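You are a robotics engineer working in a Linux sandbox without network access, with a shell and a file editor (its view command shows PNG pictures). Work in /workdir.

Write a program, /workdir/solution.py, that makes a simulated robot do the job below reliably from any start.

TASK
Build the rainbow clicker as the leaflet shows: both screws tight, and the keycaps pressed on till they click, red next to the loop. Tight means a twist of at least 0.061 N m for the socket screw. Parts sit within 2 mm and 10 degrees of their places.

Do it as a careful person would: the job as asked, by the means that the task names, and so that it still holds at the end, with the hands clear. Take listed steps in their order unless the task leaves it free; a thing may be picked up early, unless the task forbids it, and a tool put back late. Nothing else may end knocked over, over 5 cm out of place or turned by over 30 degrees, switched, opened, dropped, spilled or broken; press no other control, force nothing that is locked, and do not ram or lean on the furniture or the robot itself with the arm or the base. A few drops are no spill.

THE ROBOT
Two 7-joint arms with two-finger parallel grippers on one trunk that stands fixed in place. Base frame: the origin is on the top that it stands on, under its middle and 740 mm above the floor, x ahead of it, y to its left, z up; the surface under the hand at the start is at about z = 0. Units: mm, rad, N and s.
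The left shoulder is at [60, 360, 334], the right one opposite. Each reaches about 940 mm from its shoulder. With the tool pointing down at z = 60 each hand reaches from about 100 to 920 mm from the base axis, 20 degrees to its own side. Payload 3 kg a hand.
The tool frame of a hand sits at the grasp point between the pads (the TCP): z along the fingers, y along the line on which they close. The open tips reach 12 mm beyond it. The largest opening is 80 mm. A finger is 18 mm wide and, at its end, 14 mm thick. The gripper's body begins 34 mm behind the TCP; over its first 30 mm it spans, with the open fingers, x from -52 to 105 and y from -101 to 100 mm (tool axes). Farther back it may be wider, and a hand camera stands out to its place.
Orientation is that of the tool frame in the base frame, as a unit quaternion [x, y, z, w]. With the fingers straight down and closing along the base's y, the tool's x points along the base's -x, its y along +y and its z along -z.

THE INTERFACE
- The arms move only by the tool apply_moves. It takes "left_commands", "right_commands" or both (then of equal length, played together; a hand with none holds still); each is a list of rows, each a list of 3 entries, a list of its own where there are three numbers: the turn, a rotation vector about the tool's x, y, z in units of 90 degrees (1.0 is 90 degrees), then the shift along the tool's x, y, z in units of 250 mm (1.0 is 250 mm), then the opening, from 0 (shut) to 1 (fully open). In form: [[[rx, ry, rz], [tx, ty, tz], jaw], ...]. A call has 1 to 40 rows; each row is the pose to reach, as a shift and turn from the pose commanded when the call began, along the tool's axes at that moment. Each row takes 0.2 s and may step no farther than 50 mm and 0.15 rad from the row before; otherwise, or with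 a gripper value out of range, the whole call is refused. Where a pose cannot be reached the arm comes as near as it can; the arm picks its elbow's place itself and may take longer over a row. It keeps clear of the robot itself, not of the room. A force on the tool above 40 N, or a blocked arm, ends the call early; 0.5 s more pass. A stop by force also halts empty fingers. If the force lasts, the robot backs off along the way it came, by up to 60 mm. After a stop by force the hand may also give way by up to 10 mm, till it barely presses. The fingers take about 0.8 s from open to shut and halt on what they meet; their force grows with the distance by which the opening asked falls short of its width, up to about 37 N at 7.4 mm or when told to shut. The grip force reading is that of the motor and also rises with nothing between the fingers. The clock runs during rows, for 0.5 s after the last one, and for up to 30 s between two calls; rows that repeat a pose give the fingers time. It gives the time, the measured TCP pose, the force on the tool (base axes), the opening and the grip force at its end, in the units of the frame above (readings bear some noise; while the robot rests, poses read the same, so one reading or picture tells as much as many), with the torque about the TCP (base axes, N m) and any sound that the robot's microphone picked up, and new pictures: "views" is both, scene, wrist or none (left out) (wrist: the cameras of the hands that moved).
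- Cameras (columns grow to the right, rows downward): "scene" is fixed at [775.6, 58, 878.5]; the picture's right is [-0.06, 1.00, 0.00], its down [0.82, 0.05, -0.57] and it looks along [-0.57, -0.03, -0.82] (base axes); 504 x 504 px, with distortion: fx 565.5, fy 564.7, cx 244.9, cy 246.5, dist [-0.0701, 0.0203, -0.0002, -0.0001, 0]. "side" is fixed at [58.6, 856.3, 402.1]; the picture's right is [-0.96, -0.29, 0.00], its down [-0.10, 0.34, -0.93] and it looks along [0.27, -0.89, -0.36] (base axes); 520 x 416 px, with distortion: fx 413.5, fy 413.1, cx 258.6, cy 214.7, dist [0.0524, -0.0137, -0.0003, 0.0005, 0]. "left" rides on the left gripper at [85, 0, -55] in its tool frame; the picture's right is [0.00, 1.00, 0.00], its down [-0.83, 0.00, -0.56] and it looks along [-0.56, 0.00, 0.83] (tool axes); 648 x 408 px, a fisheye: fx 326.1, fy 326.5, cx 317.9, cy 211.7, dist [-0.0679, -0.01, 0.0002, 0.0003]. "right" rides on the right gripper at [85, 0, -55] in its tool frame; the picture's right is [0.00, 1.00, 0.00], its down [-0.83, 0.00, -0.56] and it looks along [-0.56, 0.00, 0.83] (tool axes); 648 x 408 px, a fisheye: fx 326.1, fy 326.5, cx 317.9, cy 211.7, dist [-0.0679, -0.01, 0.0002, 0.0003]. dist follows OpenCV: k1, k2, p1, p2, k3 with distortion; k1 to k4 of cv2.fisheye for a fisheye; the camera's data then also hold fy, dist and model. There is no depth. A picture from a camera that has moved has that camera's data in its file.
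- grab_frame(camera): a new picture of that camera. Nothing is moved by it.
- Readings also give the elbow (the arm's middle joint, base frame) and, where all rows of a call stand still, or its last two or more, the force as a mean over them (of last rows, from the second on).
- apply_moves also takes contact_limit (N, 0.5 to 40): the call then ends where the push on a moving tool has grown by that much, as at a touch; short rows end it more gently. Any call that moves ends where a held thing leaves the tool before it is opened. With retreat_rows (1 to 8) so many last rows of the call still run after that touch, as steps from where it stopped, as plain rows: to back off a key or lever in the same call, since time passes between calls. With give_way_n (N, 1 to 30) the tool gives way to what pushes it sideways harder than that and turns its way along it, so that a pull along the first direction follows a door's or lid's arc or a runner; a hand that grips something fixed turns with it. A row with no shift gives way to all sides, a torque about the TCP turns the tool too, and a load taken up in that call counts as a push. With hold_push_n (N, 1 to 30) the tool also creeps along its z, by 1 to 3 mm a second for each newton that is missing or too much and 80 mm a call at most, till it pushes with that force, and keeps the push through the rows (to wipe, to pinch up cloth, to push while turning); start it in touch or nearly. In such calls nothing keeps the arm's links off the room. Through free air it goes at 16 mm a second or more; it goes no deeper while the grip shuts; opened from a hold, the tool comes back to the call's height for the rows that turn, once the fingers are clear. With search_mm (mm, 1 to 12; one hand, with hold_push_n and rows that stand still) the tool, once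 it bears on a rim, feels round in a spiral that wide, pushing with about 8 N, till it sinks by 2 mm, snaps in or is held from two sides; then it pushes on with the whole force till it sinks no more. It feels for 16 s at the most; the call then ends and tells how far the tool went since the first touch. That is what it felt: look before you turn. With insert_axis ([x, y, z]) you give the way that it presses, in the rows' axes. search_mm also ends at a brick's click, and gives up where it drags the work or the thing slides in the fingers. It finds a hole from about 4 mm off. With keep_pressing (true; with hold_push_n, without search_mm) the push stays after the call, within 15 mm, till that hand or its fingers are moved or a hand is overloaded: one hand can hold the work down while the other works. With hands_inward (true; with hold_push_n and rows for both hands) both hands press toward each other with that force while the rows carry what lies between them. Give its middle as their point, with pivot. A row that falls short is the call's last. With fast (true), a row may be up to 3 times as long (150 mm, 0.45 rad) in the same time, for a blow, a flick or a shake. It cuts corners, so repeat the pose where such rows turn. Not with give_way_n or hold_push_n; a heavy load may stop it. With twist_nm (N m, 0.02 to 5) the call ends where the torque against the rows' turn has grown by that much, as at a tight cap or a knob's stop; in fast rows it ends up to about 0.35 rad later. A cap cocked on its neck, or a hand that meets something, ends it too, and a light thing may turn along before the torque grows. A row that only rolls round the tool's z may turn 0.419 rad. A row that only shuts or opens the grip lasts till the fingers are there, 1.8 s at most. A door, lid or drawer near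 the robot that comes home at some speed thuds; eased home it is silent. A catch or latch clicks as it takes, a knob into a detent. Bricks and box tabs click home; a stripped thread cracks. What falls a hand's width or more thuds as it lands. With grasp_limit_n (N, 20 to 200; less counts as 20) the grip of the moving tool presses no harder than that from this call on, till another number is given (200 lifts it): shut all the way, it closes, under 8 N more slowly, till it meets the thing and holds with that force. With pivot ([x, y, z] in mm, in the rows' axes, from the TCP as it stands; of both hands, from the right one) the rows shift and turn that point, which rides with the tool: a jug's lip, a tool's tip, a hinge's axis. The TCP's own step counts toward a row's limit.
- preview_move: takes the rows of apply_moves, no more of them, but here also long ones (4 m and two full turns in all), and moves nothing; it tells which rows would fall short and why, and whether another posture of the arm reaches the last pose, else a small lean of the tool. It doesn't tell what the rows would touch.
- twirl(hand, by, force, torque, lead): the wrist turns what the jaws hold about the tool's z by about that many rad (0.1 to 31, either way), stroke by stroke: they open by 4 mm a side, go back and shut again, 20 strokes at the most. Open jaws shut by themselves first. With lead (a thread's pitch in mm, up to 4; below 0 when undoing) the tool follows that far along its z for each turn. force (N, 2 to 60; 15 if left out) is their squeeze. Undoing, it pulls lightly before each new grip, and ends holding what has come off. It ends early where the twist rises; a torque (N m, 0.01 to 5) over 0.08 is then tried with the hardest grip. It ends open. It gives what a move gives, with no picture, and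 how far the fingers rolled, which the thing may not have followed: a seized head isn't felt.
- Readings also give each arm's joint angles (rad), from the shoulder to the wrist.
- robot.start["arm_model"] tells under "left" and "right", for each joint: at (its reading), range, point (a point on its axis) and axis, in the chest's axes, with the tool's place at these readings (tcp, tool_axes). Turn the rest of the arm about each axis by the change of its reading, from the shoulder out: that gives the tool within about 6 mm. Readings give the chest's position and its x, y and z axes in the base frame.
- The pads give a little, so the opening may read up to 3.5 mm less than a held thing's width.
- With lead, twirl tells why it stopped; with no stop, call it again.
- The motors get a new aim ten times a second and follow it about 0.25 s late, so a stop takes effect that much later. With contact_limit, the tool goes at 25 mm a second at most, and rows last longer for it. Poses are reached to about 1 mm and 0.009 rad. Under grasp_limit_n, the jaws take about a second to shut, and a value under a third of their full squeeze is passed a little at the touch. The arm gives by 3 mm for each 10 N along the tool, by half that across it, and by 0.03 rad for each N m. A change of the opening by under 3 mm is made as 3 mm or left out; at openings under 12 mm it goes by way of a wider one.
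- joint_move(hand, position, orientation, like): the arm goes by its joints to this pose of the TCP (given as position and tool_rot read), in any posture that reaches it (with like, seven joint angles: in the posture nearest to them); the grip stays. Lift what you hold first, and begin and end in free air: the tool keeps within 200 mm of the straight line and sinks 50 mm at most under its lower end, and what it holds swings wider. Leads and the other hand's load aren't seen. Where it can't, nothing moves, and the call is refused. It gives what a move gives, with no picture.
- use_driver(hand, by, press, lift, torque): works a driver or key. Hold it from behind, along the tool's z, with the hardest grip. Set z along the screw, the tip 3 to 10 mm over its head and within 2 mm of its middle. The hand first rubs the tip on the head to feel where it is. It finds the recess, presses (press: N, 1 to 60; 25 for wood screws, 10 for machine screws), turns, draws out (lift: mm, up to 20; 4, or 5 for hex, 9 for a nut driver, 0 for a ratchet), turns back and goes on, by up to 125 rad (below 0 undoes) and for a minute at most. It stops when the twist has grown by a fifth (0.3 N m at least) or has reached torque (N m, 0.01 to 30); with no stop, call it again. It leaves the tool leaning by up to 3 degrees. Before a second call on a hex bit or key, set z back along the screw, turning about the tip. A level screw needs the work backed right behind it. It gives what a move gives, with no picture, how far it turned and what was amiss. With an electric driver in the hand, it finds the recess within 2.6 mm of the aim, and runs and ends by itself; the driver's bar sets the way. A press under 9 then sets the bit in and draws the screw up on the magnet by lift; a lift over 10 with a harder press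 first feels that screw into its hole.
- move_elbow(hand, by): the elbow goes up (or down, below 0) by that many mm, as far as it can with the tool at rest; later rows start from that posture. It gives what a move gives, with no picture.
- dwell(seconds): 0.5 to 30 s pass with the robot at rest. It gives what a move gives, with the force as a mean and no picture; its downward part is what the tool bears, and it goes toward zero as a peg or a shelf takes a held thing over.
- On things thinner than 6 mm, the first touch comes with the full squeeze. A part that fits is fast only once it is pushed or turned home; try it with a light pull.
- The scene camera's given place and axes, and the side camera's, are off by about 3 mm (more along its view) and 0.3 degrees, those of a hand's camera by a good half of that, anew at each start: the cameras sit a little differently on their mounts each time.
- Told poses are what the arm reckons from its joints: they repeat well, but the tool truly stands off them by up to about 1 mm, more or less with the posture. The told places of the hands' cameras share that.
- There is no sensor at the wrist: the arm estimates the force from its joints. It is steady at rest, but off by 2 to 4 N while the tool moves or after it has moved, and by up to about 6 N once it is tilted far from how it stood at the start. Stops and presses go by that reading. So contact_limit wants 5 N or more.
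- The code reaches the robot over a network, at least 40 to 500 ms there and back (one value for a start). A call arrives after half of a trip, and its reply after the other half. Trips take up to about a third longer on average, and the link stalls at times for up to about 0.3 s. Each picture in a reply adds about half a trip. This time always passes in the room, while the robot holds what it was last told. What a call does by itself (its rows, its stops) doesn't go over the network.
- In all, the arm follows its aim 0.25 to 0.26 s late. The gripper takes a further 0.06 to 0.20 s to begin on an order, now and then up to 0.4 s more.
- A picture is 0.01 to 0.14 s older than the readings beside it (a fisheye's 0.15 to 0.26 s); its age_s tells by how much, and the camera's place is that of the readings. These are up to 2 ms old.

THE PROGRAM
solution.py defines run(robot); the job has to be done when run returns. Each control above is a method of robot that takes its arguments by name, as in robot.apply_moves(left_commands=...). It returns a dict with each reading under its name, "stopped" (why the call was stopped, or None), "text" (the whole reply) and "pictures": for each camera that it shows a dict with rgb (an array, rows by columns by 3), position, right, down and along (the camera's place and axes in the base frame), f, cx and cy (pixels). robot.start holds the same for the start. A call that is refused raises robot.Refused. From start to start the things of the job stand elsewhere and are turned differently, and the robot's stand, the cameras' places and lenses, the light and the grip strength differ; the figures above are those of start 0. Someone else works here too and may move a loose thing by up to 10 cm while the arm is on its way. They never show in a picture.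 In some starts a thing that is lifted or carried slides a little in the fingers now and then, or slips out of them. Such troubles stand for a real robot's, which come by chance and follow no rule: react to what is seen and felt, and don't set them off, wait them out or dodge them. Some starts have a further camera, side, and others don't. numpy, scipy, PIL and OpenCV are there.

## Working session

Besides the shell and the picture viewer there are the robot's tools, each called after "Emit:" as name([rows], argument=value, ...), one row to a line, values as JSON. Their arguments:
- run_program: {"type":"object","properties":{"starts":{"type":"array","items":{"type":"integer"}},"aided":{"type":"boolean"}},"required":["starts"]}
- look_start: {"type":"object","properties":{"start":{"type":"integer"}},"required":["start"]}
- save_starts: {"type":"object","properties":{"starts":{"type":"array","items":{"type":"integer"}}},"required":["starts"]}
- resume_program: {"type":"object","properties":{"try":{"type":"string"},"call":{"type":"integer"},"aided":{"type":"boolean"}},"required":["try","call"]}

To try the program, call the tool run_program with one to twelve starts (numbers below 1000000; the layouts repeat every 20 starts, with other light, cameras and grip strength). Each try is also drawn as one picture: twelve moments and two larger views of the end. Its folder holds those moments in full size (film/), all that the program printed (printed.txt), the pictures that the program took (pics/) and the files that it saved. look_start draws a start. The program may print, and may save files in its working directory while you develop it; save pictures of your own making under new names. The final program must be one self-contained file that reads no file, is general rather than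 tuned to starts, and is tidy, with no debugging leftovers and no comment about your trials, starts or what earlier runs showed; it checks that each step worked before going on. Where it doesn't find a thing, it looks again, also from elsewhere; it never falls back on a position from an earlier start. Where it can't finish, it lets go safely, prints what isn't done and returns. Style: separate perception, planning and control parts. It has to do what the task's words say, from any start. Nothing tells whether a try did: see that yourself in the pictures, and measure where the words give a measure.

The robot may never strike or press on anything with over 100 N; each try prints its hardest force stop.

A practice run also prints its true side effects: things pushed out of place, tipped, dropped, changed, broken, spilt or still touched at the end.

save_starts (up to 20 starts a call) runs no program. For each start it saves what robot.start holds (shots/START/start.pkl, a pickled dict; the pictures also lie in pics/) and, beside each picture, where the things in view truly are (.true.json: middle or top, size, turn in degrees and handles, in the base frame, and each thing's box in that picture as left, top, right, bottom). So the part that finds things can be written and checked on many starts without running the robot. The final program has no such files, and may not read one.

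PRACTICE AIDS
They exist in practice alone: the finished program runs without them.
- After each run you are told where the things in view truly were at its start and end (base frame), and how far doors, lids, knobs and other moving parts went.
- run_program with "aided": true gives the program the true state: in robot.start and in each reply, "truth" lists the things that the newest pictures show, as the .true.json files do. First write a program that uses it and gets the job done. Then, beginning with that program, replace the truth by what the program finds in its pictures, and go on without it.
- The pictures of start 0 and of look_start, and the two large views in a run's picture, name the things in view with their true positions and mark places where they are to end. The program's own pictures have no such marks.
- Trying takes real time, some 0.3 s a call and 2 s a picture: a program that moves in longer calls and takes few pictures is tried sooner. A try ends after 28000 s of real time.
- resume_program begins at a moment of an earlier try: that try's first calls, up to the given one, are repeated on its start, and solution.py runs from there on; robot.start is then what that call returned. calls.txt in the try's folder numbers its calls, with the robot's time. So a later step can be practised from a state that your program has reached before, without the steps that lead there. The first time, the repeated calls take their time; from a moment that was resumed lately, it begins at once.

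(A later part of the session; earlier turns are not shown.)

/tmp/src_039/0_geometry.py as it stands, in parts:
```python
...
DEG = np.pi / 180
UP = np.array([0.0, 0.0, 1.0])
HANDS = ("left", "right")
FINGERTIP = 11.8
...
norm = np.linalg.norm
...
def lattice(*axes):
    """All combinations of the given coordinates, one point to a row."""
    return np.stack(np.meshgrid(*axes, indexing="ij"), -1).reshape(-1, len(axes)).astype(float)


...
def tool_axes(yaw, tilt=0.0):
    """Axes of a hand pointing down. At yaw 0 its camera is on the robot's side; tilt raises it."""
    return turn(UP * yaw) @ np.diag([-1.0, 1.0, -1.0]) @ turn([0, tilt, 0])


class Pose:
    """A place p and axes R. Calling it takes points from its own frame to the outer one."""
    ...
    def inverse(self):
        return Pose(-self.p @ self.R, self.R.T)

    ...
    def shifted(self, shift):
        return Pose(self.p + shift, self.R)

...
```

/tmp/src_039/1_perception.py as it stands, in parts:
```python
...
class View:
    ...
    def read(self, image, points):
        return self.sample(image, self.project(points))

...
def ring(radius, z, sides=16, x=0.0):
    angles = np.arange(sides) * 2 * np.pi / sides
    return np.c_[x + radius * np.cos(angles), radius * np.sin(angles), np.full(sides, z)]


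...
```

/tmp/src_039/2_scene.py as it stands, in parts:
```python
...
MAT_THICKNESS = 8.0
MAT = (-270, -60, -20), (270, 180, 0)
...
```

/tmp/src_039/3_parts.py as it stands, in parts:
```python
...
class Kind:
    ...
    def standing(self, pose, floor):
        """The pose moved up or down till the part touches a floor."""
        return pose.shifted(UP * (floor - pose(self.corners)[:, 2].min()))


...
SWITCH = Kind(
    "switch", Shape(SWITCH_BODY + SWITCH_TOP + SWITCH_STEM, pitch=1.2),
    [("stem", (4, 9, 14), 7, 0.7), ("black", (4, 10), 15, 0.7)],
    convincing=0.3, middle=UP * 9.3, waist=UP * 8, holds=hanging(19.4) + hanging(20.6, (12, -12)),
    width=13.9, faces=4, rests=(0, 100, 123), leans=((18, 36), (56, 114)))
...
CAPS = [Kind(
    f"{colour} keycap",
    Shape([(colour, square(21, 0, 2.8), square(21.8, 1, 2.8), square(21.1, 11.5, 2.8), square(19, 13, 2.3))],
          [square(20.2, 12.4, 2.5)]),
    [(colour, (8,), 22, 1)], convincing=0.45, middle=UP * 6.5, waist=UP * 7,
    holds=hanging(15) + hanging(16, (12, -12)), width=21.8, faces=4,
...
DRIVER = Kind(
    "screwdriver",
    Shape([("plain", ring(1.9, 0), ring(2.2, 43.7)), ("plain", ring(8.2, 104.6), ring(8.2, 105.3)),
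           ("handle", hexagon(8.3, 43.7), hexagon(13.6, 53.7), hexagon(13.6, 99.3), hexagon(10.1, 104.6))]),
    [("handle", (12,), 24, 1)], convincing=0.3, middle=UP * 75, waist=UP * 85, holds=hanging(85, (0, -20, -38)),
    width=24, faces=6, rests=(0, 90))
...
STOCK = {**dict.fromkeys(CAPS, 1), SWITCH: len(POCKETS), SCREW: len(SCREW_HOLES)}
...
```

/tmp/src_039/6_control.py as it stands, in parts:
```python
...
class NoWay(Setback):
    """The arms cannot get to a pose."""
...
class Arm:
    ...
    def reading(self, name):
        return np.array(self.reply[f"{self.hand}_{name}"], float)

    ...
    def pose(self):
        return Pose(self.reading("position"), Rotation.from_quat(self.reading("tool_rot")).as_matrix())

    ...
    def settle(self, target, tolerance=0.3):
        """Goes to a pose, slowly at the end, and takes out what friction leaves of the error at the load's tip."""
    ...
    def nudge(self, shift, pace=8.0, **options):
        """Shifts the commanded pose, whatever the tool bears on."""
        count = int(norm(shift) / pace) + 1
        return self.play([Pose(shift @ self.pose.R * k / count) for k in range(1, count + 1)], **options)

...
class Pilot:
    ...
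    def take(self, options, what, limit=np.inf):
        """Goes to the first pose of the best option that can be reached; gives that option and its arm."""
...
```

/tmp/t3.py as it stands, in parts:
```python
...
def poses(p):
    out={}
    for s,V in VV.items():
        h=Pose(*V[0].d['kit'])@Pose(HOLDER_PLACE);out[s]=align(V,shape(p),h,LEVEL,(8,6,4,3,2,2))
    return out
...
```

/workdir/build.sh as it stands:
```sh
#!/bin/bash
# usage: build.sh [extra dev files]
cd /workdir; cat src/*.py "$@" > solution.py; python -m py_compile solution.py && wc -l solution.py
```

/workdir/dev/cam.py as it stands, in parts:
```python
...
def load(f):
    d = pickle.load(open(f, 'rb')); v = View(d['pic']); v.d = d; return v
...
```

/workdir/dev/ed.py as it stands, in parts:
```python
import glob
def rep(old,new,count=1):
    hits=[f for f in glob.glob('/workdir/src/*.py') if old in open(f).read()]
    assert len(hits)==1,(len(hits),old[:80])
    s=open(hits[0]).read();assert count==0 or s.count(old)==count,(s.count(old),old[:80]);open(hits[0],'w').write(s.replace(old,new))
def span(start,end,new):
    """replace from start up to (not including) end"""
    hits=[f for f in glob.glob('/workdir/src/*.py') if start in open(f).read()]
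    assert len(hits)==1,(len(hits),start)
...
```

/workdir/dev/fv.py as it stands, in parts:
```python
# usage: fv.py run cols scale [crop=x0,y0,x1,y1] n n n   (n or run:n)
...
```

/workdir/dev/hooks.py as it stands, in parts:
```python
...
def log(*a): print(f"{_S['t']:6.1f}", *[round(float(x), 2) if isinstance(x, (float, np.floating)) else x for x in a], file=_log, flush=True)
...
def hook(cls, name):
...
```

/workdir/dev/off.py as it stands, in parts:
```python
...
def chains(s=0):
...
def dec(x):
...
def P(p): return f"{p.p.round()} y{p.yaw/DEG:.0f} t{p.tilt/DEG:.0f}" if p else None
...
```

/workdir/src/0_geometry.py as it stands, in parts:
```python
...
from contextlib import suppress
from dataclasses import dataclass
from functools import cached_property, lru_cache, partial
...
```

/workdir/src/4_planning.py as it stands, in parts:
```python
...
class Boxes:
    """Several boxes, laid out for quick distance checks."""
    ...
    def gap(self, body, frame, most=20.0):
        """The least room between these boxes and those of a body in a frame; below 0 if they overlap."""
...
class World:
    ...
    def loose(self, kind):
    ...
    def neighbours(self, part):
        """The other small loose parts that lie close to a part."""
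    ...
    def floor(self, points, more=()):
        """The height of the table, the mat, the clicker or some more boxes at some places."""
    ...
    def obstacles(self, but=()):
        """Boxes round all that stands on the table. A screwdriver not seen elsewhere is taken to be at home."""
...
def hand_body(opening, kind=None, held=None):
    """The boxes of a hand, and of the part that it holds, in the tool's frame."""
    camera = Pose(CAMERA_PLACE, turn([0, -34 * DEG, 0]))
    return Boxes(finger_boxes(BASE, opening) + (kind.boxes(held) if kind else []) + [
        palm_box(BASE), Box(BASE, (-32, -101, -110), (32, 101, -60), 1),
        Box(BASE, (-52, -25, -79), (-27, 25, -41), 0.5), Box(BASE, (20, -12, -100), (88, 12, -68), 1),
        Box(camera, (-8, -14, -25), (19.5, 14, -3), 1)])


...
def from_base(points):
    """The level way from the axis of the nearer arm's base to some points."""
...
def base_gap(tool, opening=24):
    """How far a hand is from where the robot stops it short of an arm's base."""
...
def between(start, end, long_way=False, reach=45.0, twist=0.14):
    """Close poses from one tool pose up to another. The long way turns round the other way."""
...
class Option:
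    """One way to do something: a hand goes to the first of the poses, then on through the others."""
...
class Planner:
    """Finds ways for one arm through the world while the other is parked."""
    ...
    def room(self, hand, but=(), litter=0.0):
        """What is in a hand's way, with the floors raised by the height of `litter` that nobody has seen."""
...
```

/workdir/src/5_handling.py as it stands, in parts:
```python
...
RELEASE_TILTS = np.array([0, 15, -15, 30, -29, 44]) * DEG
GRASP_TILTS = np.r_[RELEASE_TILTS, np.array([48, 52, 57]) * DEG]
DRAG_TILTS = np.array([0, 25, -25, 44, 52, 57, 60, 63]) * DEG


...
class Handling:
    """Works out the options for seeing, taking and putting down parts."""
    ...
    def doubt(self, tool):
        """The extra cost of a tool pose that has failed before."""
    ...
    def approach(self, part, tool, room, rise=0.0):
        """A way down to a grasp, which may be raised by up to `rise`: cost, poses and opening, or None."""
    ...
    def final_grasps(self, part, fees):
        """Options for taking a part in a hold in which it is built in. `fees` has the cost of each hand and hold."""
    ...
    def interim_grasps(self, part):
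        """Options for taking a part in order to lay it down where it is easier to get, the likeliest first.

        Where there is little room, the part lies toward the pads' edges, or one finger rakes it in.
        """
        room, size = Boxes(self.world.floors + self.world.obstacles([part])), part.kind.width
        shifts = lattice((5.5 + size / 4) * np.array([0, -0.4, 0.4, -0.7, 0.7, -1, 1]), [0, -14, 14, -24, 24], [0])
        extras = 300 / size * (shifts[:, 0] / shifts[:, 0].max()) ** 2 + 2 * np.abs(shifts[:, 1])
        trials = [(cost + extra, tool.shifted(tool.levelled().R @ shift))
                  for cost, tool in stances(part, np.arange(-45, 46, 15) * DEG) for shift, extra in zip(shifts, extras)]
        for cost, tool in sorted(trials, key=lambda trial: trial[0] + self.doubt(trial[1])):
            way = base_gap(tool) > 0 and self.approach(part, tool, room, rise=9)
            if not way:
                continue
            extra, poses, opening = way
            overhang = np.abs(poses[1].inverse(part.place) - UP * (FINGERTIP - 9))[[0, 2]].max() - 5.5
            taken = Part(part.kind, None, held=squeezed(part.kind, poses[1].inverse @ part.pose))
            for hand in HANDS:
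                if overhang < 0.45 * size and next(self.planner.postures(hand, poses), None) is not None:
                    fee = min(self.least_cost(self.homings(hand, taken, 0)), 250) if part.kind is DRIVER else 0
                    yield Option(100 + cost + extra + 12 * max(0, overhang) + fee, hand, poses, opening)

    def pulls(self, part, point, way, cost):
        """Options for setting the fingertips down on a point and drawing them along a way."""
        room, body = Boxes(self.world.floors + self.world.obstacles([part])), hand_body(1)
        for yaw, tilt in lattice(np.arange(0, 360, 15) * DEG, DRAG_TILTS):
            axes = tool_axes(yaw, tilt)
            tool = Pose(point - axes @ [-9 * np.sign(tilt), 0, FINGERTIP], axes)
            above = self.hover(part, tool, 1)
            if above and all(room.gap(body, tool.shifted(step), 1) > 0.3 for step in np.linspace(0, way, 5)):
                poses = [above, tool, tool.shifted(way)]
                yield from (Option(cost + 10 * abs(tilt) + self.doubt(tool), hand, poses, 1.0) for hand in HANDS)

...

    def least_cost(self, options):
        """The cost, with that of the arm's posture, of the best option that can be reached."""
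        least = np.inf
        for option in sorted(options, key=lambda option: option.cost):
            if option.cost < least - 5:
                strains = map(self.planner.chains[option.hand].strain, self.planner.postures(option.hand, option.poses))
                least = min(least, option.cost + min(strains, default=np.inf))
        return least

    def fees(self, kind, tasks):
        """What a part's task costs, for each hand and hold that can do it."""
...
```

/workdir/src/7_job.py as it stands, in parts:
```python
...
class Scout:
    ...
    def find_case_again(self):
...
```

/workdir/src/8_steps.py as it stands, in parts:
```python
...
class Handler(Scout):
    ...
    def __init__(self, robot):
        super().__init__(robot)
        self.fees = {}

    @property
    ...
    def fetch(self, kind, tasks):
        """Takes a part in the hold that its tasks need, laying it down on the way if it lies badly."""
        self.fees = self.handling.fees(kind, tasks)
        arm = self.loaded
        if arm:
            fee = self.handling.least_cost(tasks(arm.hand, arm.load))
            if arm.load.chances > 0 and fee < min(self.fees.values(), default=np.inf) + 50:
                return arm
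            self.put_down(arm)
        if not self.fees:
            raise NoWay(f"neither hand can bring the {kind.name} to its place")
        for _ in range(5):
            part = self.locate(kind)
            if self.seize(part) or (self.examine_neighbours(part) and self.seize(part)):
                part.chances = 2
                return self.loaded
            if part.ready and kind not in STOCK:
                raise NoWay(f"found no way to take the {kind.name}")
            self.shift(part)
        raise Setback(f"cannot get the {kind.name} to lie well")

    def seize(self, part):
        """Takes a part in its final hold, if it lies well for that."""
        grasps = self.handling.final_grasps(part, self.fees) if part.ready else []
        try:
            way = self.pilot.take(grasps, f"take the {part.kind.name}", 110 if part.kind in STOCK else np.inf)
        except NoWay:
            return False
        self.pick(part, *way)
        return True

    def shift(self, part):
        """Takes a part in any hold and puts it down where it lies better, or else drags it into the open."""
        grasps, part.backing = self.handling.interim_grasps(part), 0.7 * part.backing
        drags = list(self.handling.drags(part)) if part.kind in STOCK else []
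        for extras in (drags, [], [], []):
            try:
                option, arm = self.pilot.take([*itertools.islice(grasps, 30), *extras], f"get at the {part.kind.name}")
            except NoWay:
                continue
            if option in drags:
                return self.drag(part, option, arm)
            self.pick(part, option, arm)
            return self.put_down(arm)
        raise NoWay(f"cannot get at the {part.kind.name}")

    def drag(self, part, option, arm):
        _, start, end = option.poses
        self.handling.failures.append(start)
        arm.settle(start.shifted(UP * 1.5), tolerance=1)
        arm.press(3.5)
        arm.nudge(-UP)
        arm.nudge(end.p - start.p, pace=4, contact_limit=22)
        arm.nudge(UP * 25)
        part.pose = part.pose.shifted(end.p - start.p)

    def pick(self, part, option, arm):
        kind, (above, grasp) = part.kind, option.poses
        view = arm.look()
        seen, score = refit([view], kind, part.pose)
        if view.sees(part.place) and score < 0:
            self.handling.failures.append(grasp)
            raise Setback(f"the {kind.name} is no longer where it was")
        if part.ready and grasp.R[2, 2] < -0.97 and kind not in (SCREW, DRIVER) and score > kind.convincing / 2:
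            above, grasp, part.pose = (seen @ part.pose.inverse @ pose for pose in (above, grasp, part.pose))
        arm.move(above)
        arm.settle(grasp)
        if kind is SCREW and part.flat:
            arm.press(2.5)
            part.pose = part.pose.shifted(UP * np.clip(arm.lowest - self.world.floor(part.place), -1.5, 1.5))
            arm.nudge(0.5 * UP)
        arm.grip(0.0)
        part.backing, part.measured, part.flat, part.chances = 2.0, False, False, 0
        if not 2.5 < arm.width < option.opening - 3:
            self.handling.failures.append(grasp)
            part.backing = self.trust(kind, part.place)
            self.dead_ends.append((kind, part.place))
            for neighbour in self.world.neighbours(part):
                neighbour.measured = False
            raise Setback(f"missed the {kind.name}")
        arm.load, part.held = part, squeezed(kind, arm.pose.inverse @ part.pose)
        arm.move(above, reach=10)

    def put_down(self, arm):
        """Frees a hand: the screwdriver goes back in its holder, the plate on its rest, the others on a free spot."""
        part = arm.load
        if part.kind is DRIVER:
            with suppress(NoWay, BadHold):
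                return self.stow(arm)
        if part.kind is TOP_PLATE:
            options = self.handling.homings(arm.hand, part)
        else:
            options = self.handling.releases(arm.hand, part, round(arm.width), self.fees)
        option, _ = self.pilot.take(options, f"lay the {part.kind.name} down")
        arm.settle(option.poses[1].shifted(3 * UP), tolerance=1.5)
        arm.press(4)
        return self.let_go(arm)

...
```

```bash
cd /workdir
cat > /tmp/x.py <<'EOF'
def _low(s):
    for tilt in (0, 44, 52, 57, 62, 68, -29, -35, -42):
        axes = tool_axes(-np.pi / 2 if tilt >= 0 else np.pi / 2, tilt * DEG); body = hand_body(20); room = Boxes(s.world.floors[:1])
        tool = Pose([560, -250, s.world.table + 70], axes); tool = tool.shifted(-UP * room.gap(body, tool, 99))
        try: option, arm = s.pilot.take([Option(0, h, [tool.shifted(UP * 25), tool], 20.0) for h in HANDS], 'low')
        except NoWay: continue
        arm.settle(tool.shifted(UP * 2), tolerance=1); z = arm.pose.p[2]; out = []
        for k in range(1, 9):
            arm.nudge(-UP * 2, pace=1.5); out.append(round(float(arm.pose.p[2] - tool.p[2]), 1))
            if arm.pose.p[2] - (z - 2 * k) > 2: break
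        log('  LOW', tilt, arm.hand, out, arm.reading('contact_force'), arm.reading('torque'), 180 - arm.pose.tilt / DEG); arm.nudge(UP * 35)
@hook(Job, 'steps')
def _(f, s):
    return [('t', s.learn_table), ('m', partial(_low, s))]
EOF
./build.sh dev/hooks.py /tmp/x.py
```

```text
2804 solution.py
```

Emit:
run_program(starts=[52], aided=true)

```text
start 52: the program ran to its end; ended at 649 s after 421 calls; force stops 13, the hardest at 46 N; side effects: none; picture: runs/043_start52/film.png
truly, at the start (base frame, mm): key switch middle [241.0, 308.0, 8.0], turned -2.0 degrees; key switch middle [183.0, 316.0, 8.0], turned -105.0 degrees; key switch middle [152.0, 363.0, 8.0], turned 152.0 degrees; key switch middle [407.0, 236.0, 0.0], turned 9.0 degrees; key switch middle [319.0, -34.0, 8.0], turned 34.0 degrees; key switch middle [256.0, 408.0, 0.0], turned -143.0 degrees; top plate middle [302.0, 101.0, 10.0], turned -88.0 degrees; keycap middle [283.0, -100.0, 5.0], turned -78.0 degrees; keycap middle [214.0, -160.0, 5.0], turned 163.0 degrees; keycap middle [282.0, -55.0, 5.0], turned -85.0 degrees; keycap middle [158.0, -80.0, 5.0], turned -6.0 degrees; keycap middle [294.0, -154.0, 5.0], turned -22.0 degrees; keycap middle [143.0, -163.0, -3.0], turned 33.0 degrees; socket screw middle [406.0, 287.0, -6.0], turned 148.0 degrees; socket screw middle [354.0, 193.0, 2.0], turned -41.0 degrees; clicker leaflet middle [546.0, 177.0, 123.0], turned -86.0 degrees
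truly, at the end (base frame, mm): key switch middle [242.0, 308.0, 8.0], turned -2.0 degrees; key switch middle [183.0, 316.0, 8.0], turned -105.0 degrees; key switch middle [152.0, 363.0, 8.0], turned 152.0 degrees; key switch middle [407.0, 236.0, 0.0], turned 9.0 degrees; key switch middle [319.0, -34.0, 8.0], turned 34.0 degrees; key switch middle [256.0, 408.0, 0.0], turned -143.0 degrees; top plate middle [302.0, 101.0, 10.0], turned -88.0 degrees; keycap middle [283.0, -100.0, 5.0], turned -78.0 degrees; keycap middle [214.0, -160.0, 5.0], turned 163.0 degrees; keycap middle [282.0, -55.0, 5.0], turned -85.0 degrees; keycap middle [158.0, -80.0, 5.0], turned -6.0 degrees; keycap middle [294.0, -153.0, 5.0], turned -22.0 degrees; keycap middle [143.0, -163.0, -3.0], turned 33.0 degrees; socket screw middle [406.0, 287.0, -6.0], turned 148.0 degrees; socket screw middle [354.0, 193.0, 2.0], turned -41.0 degrees; yellow t-shirt middle [387.0, 541.0, 24.0], its own corners (two of the hem, then the upper outer ends) [[396.0, 476.0, -8.0], [389.0, 524.0, -8.0], [486.0, 578.0, -9.0], [316.0, 484.0, -8.0]], the middle of its top edge [398.0, 620.0, -8.0], 19% lying open
GIVEUP 1
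The clicker is built.
```

Emit:
save_starts(starts=[92,112,132,152,172,192,212,232,96,116,136,93,113,98,118,89,90,97,86,81])

```text
shots/92: start.pkl, pics/000_scene.true.json, pics/000_right.true.json, pics/000_left.true.json, pics/000_side.true.json
shots/112: start.pkl, pics/000_scene.true.json, pics/000_right.true.json, pics/000_left.true.json, pics/000_side.true.json
shots/132: start.pkl, pics/000_scene.true.json, pics/000_right.true.json, pics/000_left.true.json, pics/000_side.true.json
shots/152: start.pkl, pics/000_scene.true.json, pics/000_right.true.json, pics/000_left.true.json, pics/000_side.true.json
shots/172: start.pkl, pics/000_scene.true.json, pics/000_right.true.json, pics/000_left.true.json, pics/000_side.true.json
shots/192: start.pkl, pics/000_scene.true.json, pics/000_right.true.json, pics/000_left.true.json, pics/000_side.true.json
shots/212: start.pkl, pics/000_scene.true.json, pics/000_right.true.json, pics/000_left.true.json, pics/000_side.true.json
shots/232: start.pkl, pics/000_scene.true.json, pics/000_right.true.json, pics/000_left.true.json, pics/000_side.true.json
shots/96: start.pkl, pics/000_scene.true.json, pics/000_right.true.json, pics/000_left.true.json, pics/000_side.true.json
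shots/116: start.pkl, pics/000_scene.true.json, pics/000_right.true.json, pics/000_left.true.json, pics/000_side.true.json
shots/136: start.pkl, pics/000_scene.true.json, pics/000_right.true.json, pics/000_left.true.json, pics/000_side.true.json
shots/93: start.pkl, pics/000_scene.true.json, pics/000_right.true.json, pics/000_left.true.json, pics/000_side.true.json
shots/113: start.pkl, pics/000_scene.true.json, pics/000_right.true.json, pics/000_left.true.json, pics/000_side.true.json
shots/98: start.pkl, pics/000_scene.true.json, pics/000_right.true.json, pics/000_left.true.json, pics/000_side.true.json
shots/118: start.pkl, pics/000_scene.true.json, pics/000_right.true.json, pics/000_left.true.json, pics/000_side.true.json
shots/89: start.pkl, pics/000_scene.true.json, pics/000_right.true.json, pics/000_left.true.json, pics/000_side.true.json
shots/90: start.pkl, pics/000_scene.true.json, pics/000_right.true.json, pics/000_left.true.json, pics/000_side.true.json
shots/97: start.pkl, pics/000_scene.true.json, pics/000_right.true.json, pics/000_left.true.json, pics/000_side.true.json
shots/86: start.pkl, pics/000_scene.true.json, pics/000_right.true.json, pics/000_left.true.json, pics/000_side.true.json
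shots/81: start.pkl, pics/000_scene.true.json, pics/000_right.true.json, pics/000_left.true.json, pics/000_side.true.json
```

```bash
cd /workdir && grep -E "LOW|SETB|take low" runs/043_start52/log.txt | sed -E 's/ +/ /g' | cut -c1-200 | head -24; python dev/census.py | awk '{k=$1%20; $1=""; c[k" "$0]++} END{for(i in c) print i, "x"c[i]}' | sort -n | grep -E "^(1|6|9|10|12|13|16|17|18) "
```

```text
 117.1 take low right c0 [ 560. -250. 2.54] y90.0 t180.0 [ 0.2 0.5 0. 2.3 -0.1 0.3 1.8] cpu0.1
 124.5 LOW 0 right [7.7, 7.7] [-2.8 2. 19.5] [ 0.04 0.32 -0.14] 0.26
 128.5 take low right c0 [ 560. -250. 5.48] y90.0 t136.0 [-0.7 0.7 0.7 2.3 0.8 0.5 0.8] cpu0.0
 129.8 SETBACK the right arm was stopped: stopped in row 4 (right hand): the force on the tool changed by as much as was asked; the commanded pose now lies on the row's line, as far along as the tool 
 158.2 take low right c0 [ 560. -250. 2.54] y90.0 t180.0 [ 0.2 0.5 -0. 2.3 0. 0.3 1.8] cpu0.1
 165.6 LOW 0 right [7.6, 7.6] [-3.1 2. 18.8] [-0.04 0.43 -0.13] 0.41
 169.6 take low right c0 [ 560. -250. 5.48] y90.0 t136.0 [-0.6 0.7 0.7 2.3 0.8 0.5 0.8] cpu0.0
 171.1 SETBACK the right arm was stopped: stopped in row 5 (right hand): the force on the tool changed by as much as was asked; the commanded pose now lies on the row's line, as far along as the tool 
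 200.2 take low right c0 [ 560. -250. 2.54] y90.0 t180.0 [ 0.2 0.5 -0. 2.3 0. 0.3 1.8] cpu0.1
 207.5 LOW 0 right [7.7, 7.7] [-4.3 -2.5 19.9] [0.03 0.43 0.01] 0.32
 211.5 take low right c0 [ 560. -250. 5.48] y90.0 t136.0 [-0.6 0.7 0.7 2.3 0.8 0.5 0.8] cpu0.0
 213.1 SETBACK the right arm was stopped: stopped in row 5 (right hand): the force on the tool changed by as much as was asked; the commanded pose now lies on the row's line, as far along as the tool 
 242.3 take low right c0 [ 560. -250. 2.54] y90.0 t180.0 [ 0.2 0.5 -0. 2.3 0. 0.3 1.8] cpu0.1
 249.6 LOW 0 right [7.8, 7.8] [-5.8 0.7 20.7] [-0.04 0.38 0.02] 0.49
 253.8 take low right c0 [ 560. -250. 5.48] y90.0 t136.0 [-0.6 0.7 0.7 2.3 0.8 0.5 0.8] cpu0.0
 255.4 SETBACK the right arm was stopped: stopped in row 5 (right hand): the force on the tool changed by as much as was asked; the commanded pose now lies on the row's line, as far along as the tool 
 285.2 take low right c0 [ 560. -250. 2.54] y90.0 t180.0 [ 0.2 0.5 -0. 2.3 0. 0.3 1.8] cpu0.1
 292.4 LOW 0 right [7.8, 7.8] [-2.9 -0.6 20. ] [-0.17 0.47 0.03] 0.41
 296.4 take low right c0 [ 560. -250. 5.48] y90.0 t136.0 [-0.6 0.7 0.7 2.3 0.8 0.5 0.8] cpu0.0
 298.0 SETBACK the right arm was stopped: stopped in row 5 (right hand): the force on the tool changed by as much as was asked; the commanded pose now lies on the row's line, as far along as the tool 
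 327.6 take low right c0 [ 560. -250. 2.54] y90.0 t180.0 [ 0.2 0.5 -0. 2.3 0. 0.3 1.8] cpu0.1
 333.9 LOW 0 right [7.9] [-1.6 1.3 15.6] [ 0.06 0.32 -0.01] 0.26
 337.9 take low right c0 [ 560. -250. 5.48] y90.0 t136.0 [-0.6 0.7 0.7 2.3 0.8 0.5 0.8] cpu0.0
 339.5 SETBACK the right arm was stopped: stopped in row 5 (right hand): the force on the tool changed by as much as was asked; the commanded pose now lies on the row's line, as far along as the tool 
1  [338, -17, -93] key(155,-286)r112t0 x5
6  [287, -25, -97] key(141,-257)r122t0 x5
9  [343, 21, -91] swi(148,272)r116t0 x3
10  [336, 38, -86] swi(169,309)r113t0 x5
12  [300, 151, -88] swi(182,366)r117t0 swi(150,413)r103t0 x9
12  [302, 101, -88] swi(183,316)r123t0 swi(152,363)r87t0 x3
13  [332, -37, -89] swi(102,262)r99t0 x2
13  [333, -187, -89] x1
13  [334, -187, -89] x3
16  [346, 48, -89] swi(169,320)r109t123 x4
16  [347, -52, -89] x2
17  [341, 43, -87] swi(184,317)r124t0 x4
18  [290, -109, -83] key(180,-358)r114t0 key(153,-288)r109t34 x2
18  [290, -109, -83] key(180,-358)r114t0 key(154,-288)r110t34 x1
18  [334, -53, -83] swi(135,275)r105t0 x3
```

```bash
cd /workdir && python - <<'EOF'
s=open('/tmp/x.py').read()
s=s.replace('[560, -250, s.world.table + 70]','[330, -270, s.world.table + 70]').replace("def _low(s):\n","def _low(s):\n    if _S.get('once'): return\n    _S['once'] = 1\n")
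open('/tmp/x.py','w').write(s)
EOF
./build.sh dev/hooks.py /tmp/x.py; python dev/fv.py 043 2 0.6 52:4 52:5
```

```text
2806 solution.py
```

View /workdir/pics/a.png

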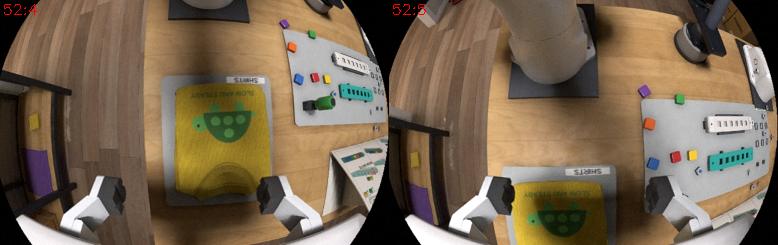

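```bash
cd /workdir && sed -i 's/\[330, -270, /[490, -30, /; s/axes = tool_axes(-np.pi \/ 2 if tilt >= 0 else np.pi \/ 2, /axes = tool_axes(-np.pi \/ 2 if tilt >= 0 else np.pi \/ 2, /' /tmp/x.py && ./build.sh dev/hooks.py /tmp/x.py
```

```text
2806 solution.py
```

Emit:
run_program(starts=[52], aided=true)

```text
start 52: the program ran to its end; ended at 157 s after 99 calls; force stops 1, the hardest at 44 N; side effects: none; picture: runs/045_start52/film.png
truly, at the start (base frame, mm): key switch middle [241.0, 308.0, 8.0], turned -2.0 degrees; key switch middle [183.0, 316.0, 8.0], turned -105.0 degrees; key switch middle [152.0, 363.0, 8.0], turned 152.0 degrees; key switch middle [407.0, 236.0, 0.0], turned 9.0 degrees; key switch middle [319.0, -34.0, 8.0], turned 34.0 degrees; key switch middle [256.0, 408.0, 0.0], turned -143.0 degrees; top plate middle [302.0, 101.0, 10.0], turned -88.0 degrees; keycap middle [283.0, -100.0, 5.0], turned -78.0 degrees; keycap middle [214.0, -160.0, 5.0], turned 163.0 degrees; keycap middle [282.0, -55.0, 5.0], turned -85.0 degrees; keycap middle [158.0, -80.0, 5.0], turned -6.0 degrees; keycap middle [294.0, -154.0, 5.0], turned -22.0 degrees; keycap middle [143.0, -163.0, -3.0], turned 33.0 degrees; socket screw middle [406.0, 287.0, -6.0], turned 148.0 degrees; socket screw middle [354.0, 193.0, 2.0], turned -41.0 degrees; clicker leaflet middle [546.0, 177.0, 123.0], turned -86.0 degrees
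truly, at the end (base frame, mm): key switch middle [241.0, 308.0, 8.0], turned -2.0 degrees; key switch middle [183.0, 317.0, 8.0], turned -105.0 degrees; key switch middle [151.0, 364.0, 8.0], turned 152.0 degrees; key switch middle [393.0, 259.0, 1.0], turned 6.0 degrees; key switch middle [319.0, -33.0, 8.0], turned 34.0 degrees; key switch middle [256.0, 408.0, 0.0], turned -143.0 degrees; top plate middle [302.0, 101.0, 10.0], turned -88.0 degrees; keycap middle [283.0, -100.0, 5.0], turned -78.0 degrees; keycap middle [214.0, -160.0, 5.0], turned 163.0 degrees; keycap middle [281.0, -55.0, 5.0], turned -85.0 degrees; keycap middle [158.0, -79.0, 5.0], turned -6.0 degrees; keycap middle [294.0, -153.0, 5.0], turned -22.0 degrees; keycap middle [143.0, -163.0, -3.0], turned 33.0 degrees; socket screw middle [398.0, 289.0, -6.0], turned 112.0 degrees; socket screw middle [354.0, 193.0, 2.0], turned -41.0 degrees; yellow t-shirt middle [385.0, 554.0, 22.0], its own corners (two of the hem, then the upper outer ends) [[398.0, 499.0, -8.0], [392.0, 540.0, -8.0], [488.0, 586.0, -9.0], [310.0, 499.0, -8.0]], the middle of its top edge [400.0, 630.0, -8.0], 18% lying open
The clicker is built.
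```

```bash
cd /workdir && grep -E "LOW|SETB" runs/044_start52/log.txt | sed -E 's/ +/ /g' | cut -c1-160 | head -24
```

```text
grep: runs/044_start52/log.txt: No such file or directory
```

```bash
cd /workdir && sed -E 's/ +/ /g' runs/045_start52/log.txt | cut -c1-210 | tail -n 32; tail -n 42 runs/045_start52/calls.txt | awk '{printf "%s:%s ", $2, substr($4,1,5)}'
```

```text
 0.0 STEP 0 <lambda> real 0
 79.8 take touch the case left c0 [212.24 97.99 26.28] y-88.2 t180.0 [-0.7 -0.4 2.1 2.9 1.3 0.3 1.7] cpu0.1
 84.1 press 6 went 3.3 to 28.22 [-1.5 0.1 4.9] 12.2
 85.7 felt left 0.4 case z 14.48
 94.3 change True 9s
 101.1 take touch the case right c0 [212.24 97.99 26.28] y-88.2 t180.0 [ 0.5 0.5 0.7 2.4 -0.8 0.4 0.2] cpu0.2
 105.5 press 6 went 2.5 to 28.12 [-0.2 1.1 1.6] 11.9
 106.8 felt right 0.29 case z 14.48
 106.8 loop [np.float64(0.79), np.float64(0.18)]
 106.8 kit [212.28 97.99 -1.18] y-88.2 t0.0 top[302. 101.]0.00 red[ 284. -100.]0.89 ora[ 214. -162.]0.88 yel[282. -56.]0.89 gre[158. -80.]0.85 blu[ 294. -154.]0.87 pur[ 142. -164.]0.82 swi[184. 316.]0.64 swi[24
 106.8 STEP 1 _low <<run_path>.Job object at 0x7fbe75db9fd0> real 84
 106.8 SETBACK found no way to low v17
 120.2 change True 13s
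 121.2 take low right c0 [490. -30. 5.56] y90.0 t136.0 [0.1 0.6 0.4 2.2 1.6 0.4 0.5] cpu1.3
 122.6 STOP right the force on the tool passed its limit at 44 N (the readings are from after the stop) None [ 1.7 -1.3 2. ] 20.1
 122.6 SETBACK the right arm was stopped: stopped in row 5 (right hand): the force on the tool passed its limit at 44 N (the readings are from after the stop); the commanded pose is now the measured one v17
 137.0 elbow [-0.28 0.71 1.25 2.46 -1.12 0.6 -3.03] [ 0.17 0.29 0.87 2.54 -0.36 0.29 -3.54]
 144.7 fit_case v20 None None
 144.7 SETBACK cannot find the case v20
 151.2 STEP 2 withdraw real 182
83.3:apply 84.1:apply 85.7:apply 85.9:previ 87.2:apply 89.0:joint 91.7:joint 94.3:joint 94.3:previ 95.1:apply 95.2:previ 101.1:apply 103.1:apply 104.7:apply 105.5:apply 106.8:apply 113.4:previ 115.1:apply 116.9:joint 118.5:joint 120.2:joint 120.3:previ 121.2:apply 122.6:apply 124.0:apply 126.3:apply 126.4:previ 130.4:apply 131.2:apply 131.3:previ 134.1:apply 136.3:apply 137.0:apply 138.7:move_ 138.8:previ 141.8:apply 143.9:apply 144.7:apply 151.2:apply 151.3:previ 154.9:apply 156.6:joint 
```

View /workdir/runs/045_start52/film.png

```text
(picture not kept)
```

```bash
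cd /workdir && cat > /tmp/x.py <<'EOF'
def _low(s):
    if _S.get('once'): return
    _S['once'] = 1; w = s.world; body = hand_body(20); others = Boxes(w.obstacles())
    for tilt in (0, 44, 52, 57, 62, 68, -29, -35, -42):
        opts = []
        for u, v, yaw in lattice(np.arange(-200, 201, 20), np.arange(0, 131, 20), np.arange(0, 360, 45) * DEG):
            tool = Pose(w.kit([u, v, 70]), tool_axes(yaw, tilt * DEG)); tool = tool.shifted(-UP * Boxes(w.floors).gap(body, tool, 99))
            if (w.floor(tool(np.array([[-52, 0, -45], [100, 0, -50], [0, 0, 0]]))[:, None] + ring(25, 0)) > w.table)[[0 if tilt > 0 else 1, 2]].all():
                g = others.gap(body, tool.shifted(-UP * 8), 30)
                if g > 4: opts += [Option(-g, h, [tool.shifted(UP * 25), tool], 20.0) for h in HANDS]
        try: option, arm = s.pilot.take(opts, 'low')
        except NoWay: continue
        tool = option.poses[1]
        arm.settle(tool.shifted(UP * 2), tolerance=1); z = arm.pose.p[2]; out = []
        for k in range(1, 8):
            arm.nudge(-UP * 2, pace=1.5); out.append(round(float(arm.pose.p[2] - tool.p[2]), 1))
            if arm.pose.p[2] - (z - 2 * k) > 2: break
        log('  LOW', tilt, arm.hand, out, arm.reading('contact_force'), arm.reading('torque'), 180 - arm.pose.tilt / DEG); arm.nudge(UP * 35)
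@hook(Job, 'steps')
def _(f, s):
    return [('t', s.learn_table), ('m', partial(_low, s))]
EOF
./build.sh dev/hooks.py /tmp/x.py
```

```text
2811 solution.py
```

Emit:
run_program(starts=[53], aided=true)

```text
start 53: the program ran to its end; ended at 179 s after 123 calls; force stops 0; side effects: none; picture: runs/046_start53/film.png
truly, at the start (base frame, mm): key switch middle [253.0, 250.0, 1.0], turned -123.0 degrees; key switch middle [282.0, 286.0, 1.0], turned 168.0 degrees; key switch middle [66.0, 53.0, 1.0], turned 9.0 degrees; key switch middle [387.0, -41.0, 9.0], turned -88.0 degrees; key switch middle [421.0, -103.0, 9.0], turned -126.0 degrees; key switch middle [102.0, 262.0, 1.0], turned 23.0 degrees; top plate middle [332.0, -37.0, 12.0], turned -89.0 degrees; keycap middle [309.0, -237.0, 6.0], turned -79.0 degrees; keycap middle [176.0, -263.0, 3.0], turned -103.0 degrees; keycap middle [309.0, -192.0, 6.0], turned -86.0 degrees; keycap middle [219.0, -182.0, 6.0], turned -23.0 degrees; keycap middle [309.0, -282.0, 6.0], turned -72.0 degrees; keycap middle [269.0, -237.0, 6.0], turned 110.0 degrees; socket screw middle [448.0, 144.0, -5.0], turned -40.0 degrees; socket screw middle [409.0, 56.0, 3.0], turned -110.0 degrees; clicker leaflet middle [581.0, -1.0, 124.0], turned -93.0 degrees
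truly, at the end (base frame, mm): key switch middle [253.0, 250.0, 1.0], turned -123.0 degrees; key switch middle [282.0, 286.0, 1.0], turned 168.0 degrees; key switch middle [66.0, 53.0, 1.0], turned 9.0 degrees; key switch middle [387.0, -41.0, 9.0], turned -88.0 degrees; key switch middle [421.0, -103.0, 9.0], turned -126.0 degrees; key switch middle [102.0, 262.0, 1.0], turned 23.0 degrees; top plate middle [332.0, -37.0, 12.0], turned -89.0 degrees; keycap middle [309.0, -237.0, 6.0], turned -79.0 degrees; keycap middle [175.0, -263.0, 3.0], turned -104.0 degrees; keycap middle [309.0, -192.0, 6.0], turned -86.0 degrees; keycap middle [219.0, -182.0, 6.0], turned -23.0 degrees; keycap middle [309.0, -282.0, 6.0], turned -72.0 degrees; keycap middle [269.0, -237.0, 6.0], turned 110.0 degrees; socket screw middle [448.0, 144.0, -5.0], turned -40.0 degrees; socket screw middle [409.0, 56.0, 3.0], turned -110.0 degrees; folded yellow t-shirt middle [452.0, -477.0, 31.0], turned -88.0 degrees
The clicker is built.
```

```bash
cd /workdir && d=$(ls -d runs/*_start53 | tail -1); grep -E "LOW|SETB" $d/log.txt | sed -E 's/ +/ /g' | cut -c1-160 | head -24
```

```text
 105.1 LOW 0 right [0.1, -0.1, -0.1] [-1.3 -1.6 8.6] [-0.25 0.22 0.12] 0.51
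 115.8 LOW 44 right [-0.4, -0.5, -0.5] [-2.2 -2.7 8.6] [-0.03 -0.46 0.29] 44.05
 117.3 SETBACK found no way to low v17
 117.3 SETBACK found no way to low v17
 136.9 LOW 62 left [-0.3, -1.7, -3.1, -3.8] [-3.3 1.1 9.1] [0.15 0.18 0.52] 61.47
 138.5 SETBACK found no way to low v17
 150.8 LOW -29 left [-0.3, -0.4, -0.4] [-3.8 1.1 15.4] [-0.14 -0.03 0.19] 28.71
 161.2 LOW -35 left [0.1, -1.3, -3.4, -5.9, -7.1, -7.1] [-3.6 2.6 7. ] [-0.33 0.01 0.22] 35.17
 173.0 LOW -42 left [-0.4, -2.5, -4.0, -6.1, -8.2, -9.3, -10.5] [-4.9 1.2 9.1] [ 0.03 -0.93 0.1 ] 40.86
```

```bash
cd /workdir
cat > /tmp/e3.py <<'EOF'
import sys; sys.path.insert(0,'dev')
from ed import *
rep('''GRASP_TILTS = np.r_[RELEASE_TILTS, np.array([48, 52, 57]) * DEG]
DRAG_TILTS = np.array([0, 25, -25, 44, 52, 57, 60, 63]) * DEG
''','''GRASP_TILTS = np.r_[RELEASE_TILTS, np.array([48, 52, 57, 60]) * DEG]
''')
rep('(-27, 25, -41), 0.5)','(-27, 25, -45), 0.5)')
rep('way = base_gap(tool) > 0 and self.approach(part, tool, room, rise=9)','way = base_gap(tool) > 0 and self.approach(part, tool, room, rise=11)')
span('    def pulls(self, part, point, way, cost):','    def least_cost(self, options):','''    def shoves(self, part):
        """Options for pushing the mat by its near edge, so that a part on it comes away from an arm's base."""
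        kit, room = self.world.kit, Boxes(self.world.floors + self.world.obstacles())
        side = np.sign(kit.inverse(part.place)[0])
        for along, quarter, hand in itertools.product(range(0, 181, 20), range(4), HANDS):
            place = kit([side * along, MAT[0][1] - (20, 14)[quarter % 2], FINGERTIP + 2 - MAT_THICKNESS])
            tool = Pose(place, tool_axes(kit.yaw + quarter * np.pi / 2))
            poses = [tool.shifted(UP * 35), tool, tool.shifted(30 * kit.R[:, 1])]
            if all(room.gap(hand_body(1), pose, 2) > 1.5 for pose in between(*poses[:2], reach=10)):
                yield Option(self.doubt(tool) - 0.2 * along, hand, poses, 1.0)

''')
span('    def shift(self, part):','    def pick(self, part, option, arm):','''    def shift(self, part):
        """Takes a part in any hold and puts it down where it lies better. If that is hard, makes room for it."""
        grasps, part.backing = self.handling.interim_grasps(part), 0.7 * part.backing
        others = {replace(option, cost=option.cost + 130): other for other in self.world.neighbours(part)
                  if other.measured for option in itertools.islice(self.handling.interim_grasps(other), 10)}
        for _ in range(4):
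            try:
                option, arm = self.pilot.take([*itertools.islice(grasps, 30), *others], f"get at the {part.kind.name}")
            except NoWay:
                continue
            self.pick(others.get(option, part), option, arm)
            return self.put_down(arm)
        if self.world.floor(part.place) > self.world.table and norm(from_base(part.place)) < 102:
            return self.shove_mat(part)
        raise NoWay(f"cannot get at the {part.kind.name}")

    def shove_mat(self, part):
        option, arm = self.pilot.take(self.handling.shoves(part), "push the mat")
        _, start, end = option.poses
        arm.settle(start, tolerance=1)
        self.shaken = True
        arm.nudge(end.p - start.p, pace=3, contact_limit=22)
        arm.nudge(0.2 * (start.p - end.p))
        arm.nudge(UP * 35)
        self.find_case_again()

''')
rep('        self.fees = {}\n','        self.fees = {kind: {(hand, kind.holds[0]): 0 for hand in HANDS} for kind in [*STOCK, DRIVER]}\n')
rep('        self.fees = self.handling.fees(kind, tasks)\n','        fees = self.fees[kind] = self.handling.fees(kind, tasks)\n')
rep('fee < min(self.fees.values(), default=np.inf)','fee < min(fees.values(), default=np.inf)')
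rep('        if not self.fees:\n','        if not fees:\n')
rep('self.handling.final_grasps(part, self.fees)','self.handling.final_grasps(part, self.fees[part.kind])')
rep('round(arm.width), self.fees)','round(arm.width), self.fees[part.kind])')
rep('from dataclasses import dataclass','from dataclasses import dataclass, replace')
EOF
python /tmp/e3.py; ./build.sh; grep -n "^MAT\|^LEAFLET" src/*.py; cat > /tmp/r5.py <<'EOF'
exec(open('/workdir/dev/off.py').read())
def best(H,opts):
    b=(np.inf,None)
    for o in sorted(opts,key=lambda o:o.cost):
        if o.cost>b[0]: break
        c=H.least_cost([o])
        if c<b[0]: b=(c,o)
    return b
for f,k in(('40/s15',CAPS[1]),('53/s13',CAPS[0]),('52/s7',SWITCH),('53/s6',SWITCH)):
    d=pickle.load(open(f'/workdir/runs/039_start{f}.pkl','rb'));w=dec(d['world']);H=Handling(Planner(chains(0),w))
    part=w.loose(k)[0];[setattr(p,"measured",True) for p in w.parts];part.pose=k.standing(part.pose,w.floor(part.place));t=time.time()
    D=list(itertools.islice(H.interim_grasps(part),30)) or list(H.shoves(part));t1=time.time();c,o=best(H,D)
    print(f,P(part.pose),len(D),round(t1-t,1),round(c) if o else c,o and (o.hand,[P(p) for p in o.poses[1:]],o.poses[1].inverse(part.place).round()))
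EOF
python /tmp/r5.py
```

```text
2614 solution.py
src/2_scene.py:5:MAT_THICKNESS = 8.0
src/2_scene.py:6:MAT = (-270, -60, -20), (270, 180, 0)
src/2_scene.py:102:LEAFLET_WIDTH, LEAFLET_HEIGHT, LEAFLET_LEAN = 420.0, 305.0, 30 * DEG
40/s15 [ 130. -279.   -8.] y40 t0 30 0.9 282 ('right', ['[ 136. -274.   16.] y-140 t120'], array([-11.,  -0.,  16.]))
53/s13 [ 308. -238.    0.] y0 t0 30 0.7 122 ('left', ['[ 308. -238.   14.] y180 t180'], array([0., 0., 8.]))
52/s7 [152. 363.  -1.] y62 t0 52 0.5 -16 ('right', ['[130. 175.   5.] y-88 t180', '[160. 176.   5.] y-88 t180'], array([-187.,  -28.,   -4.]))
53/s6 [102. 262.  -8.] y0 t0 15 1.4 271 ('left', ['[104. 254.  16.] y105 t120'], array([-9.,  0., 14.]))
```

```bash
cd /workdir && grep -n "fees" dev/hooks.py | head; ./build.sh dev/hooks.py; cp -r src /tmp/src_047
```

```text
2774 solution.py
```

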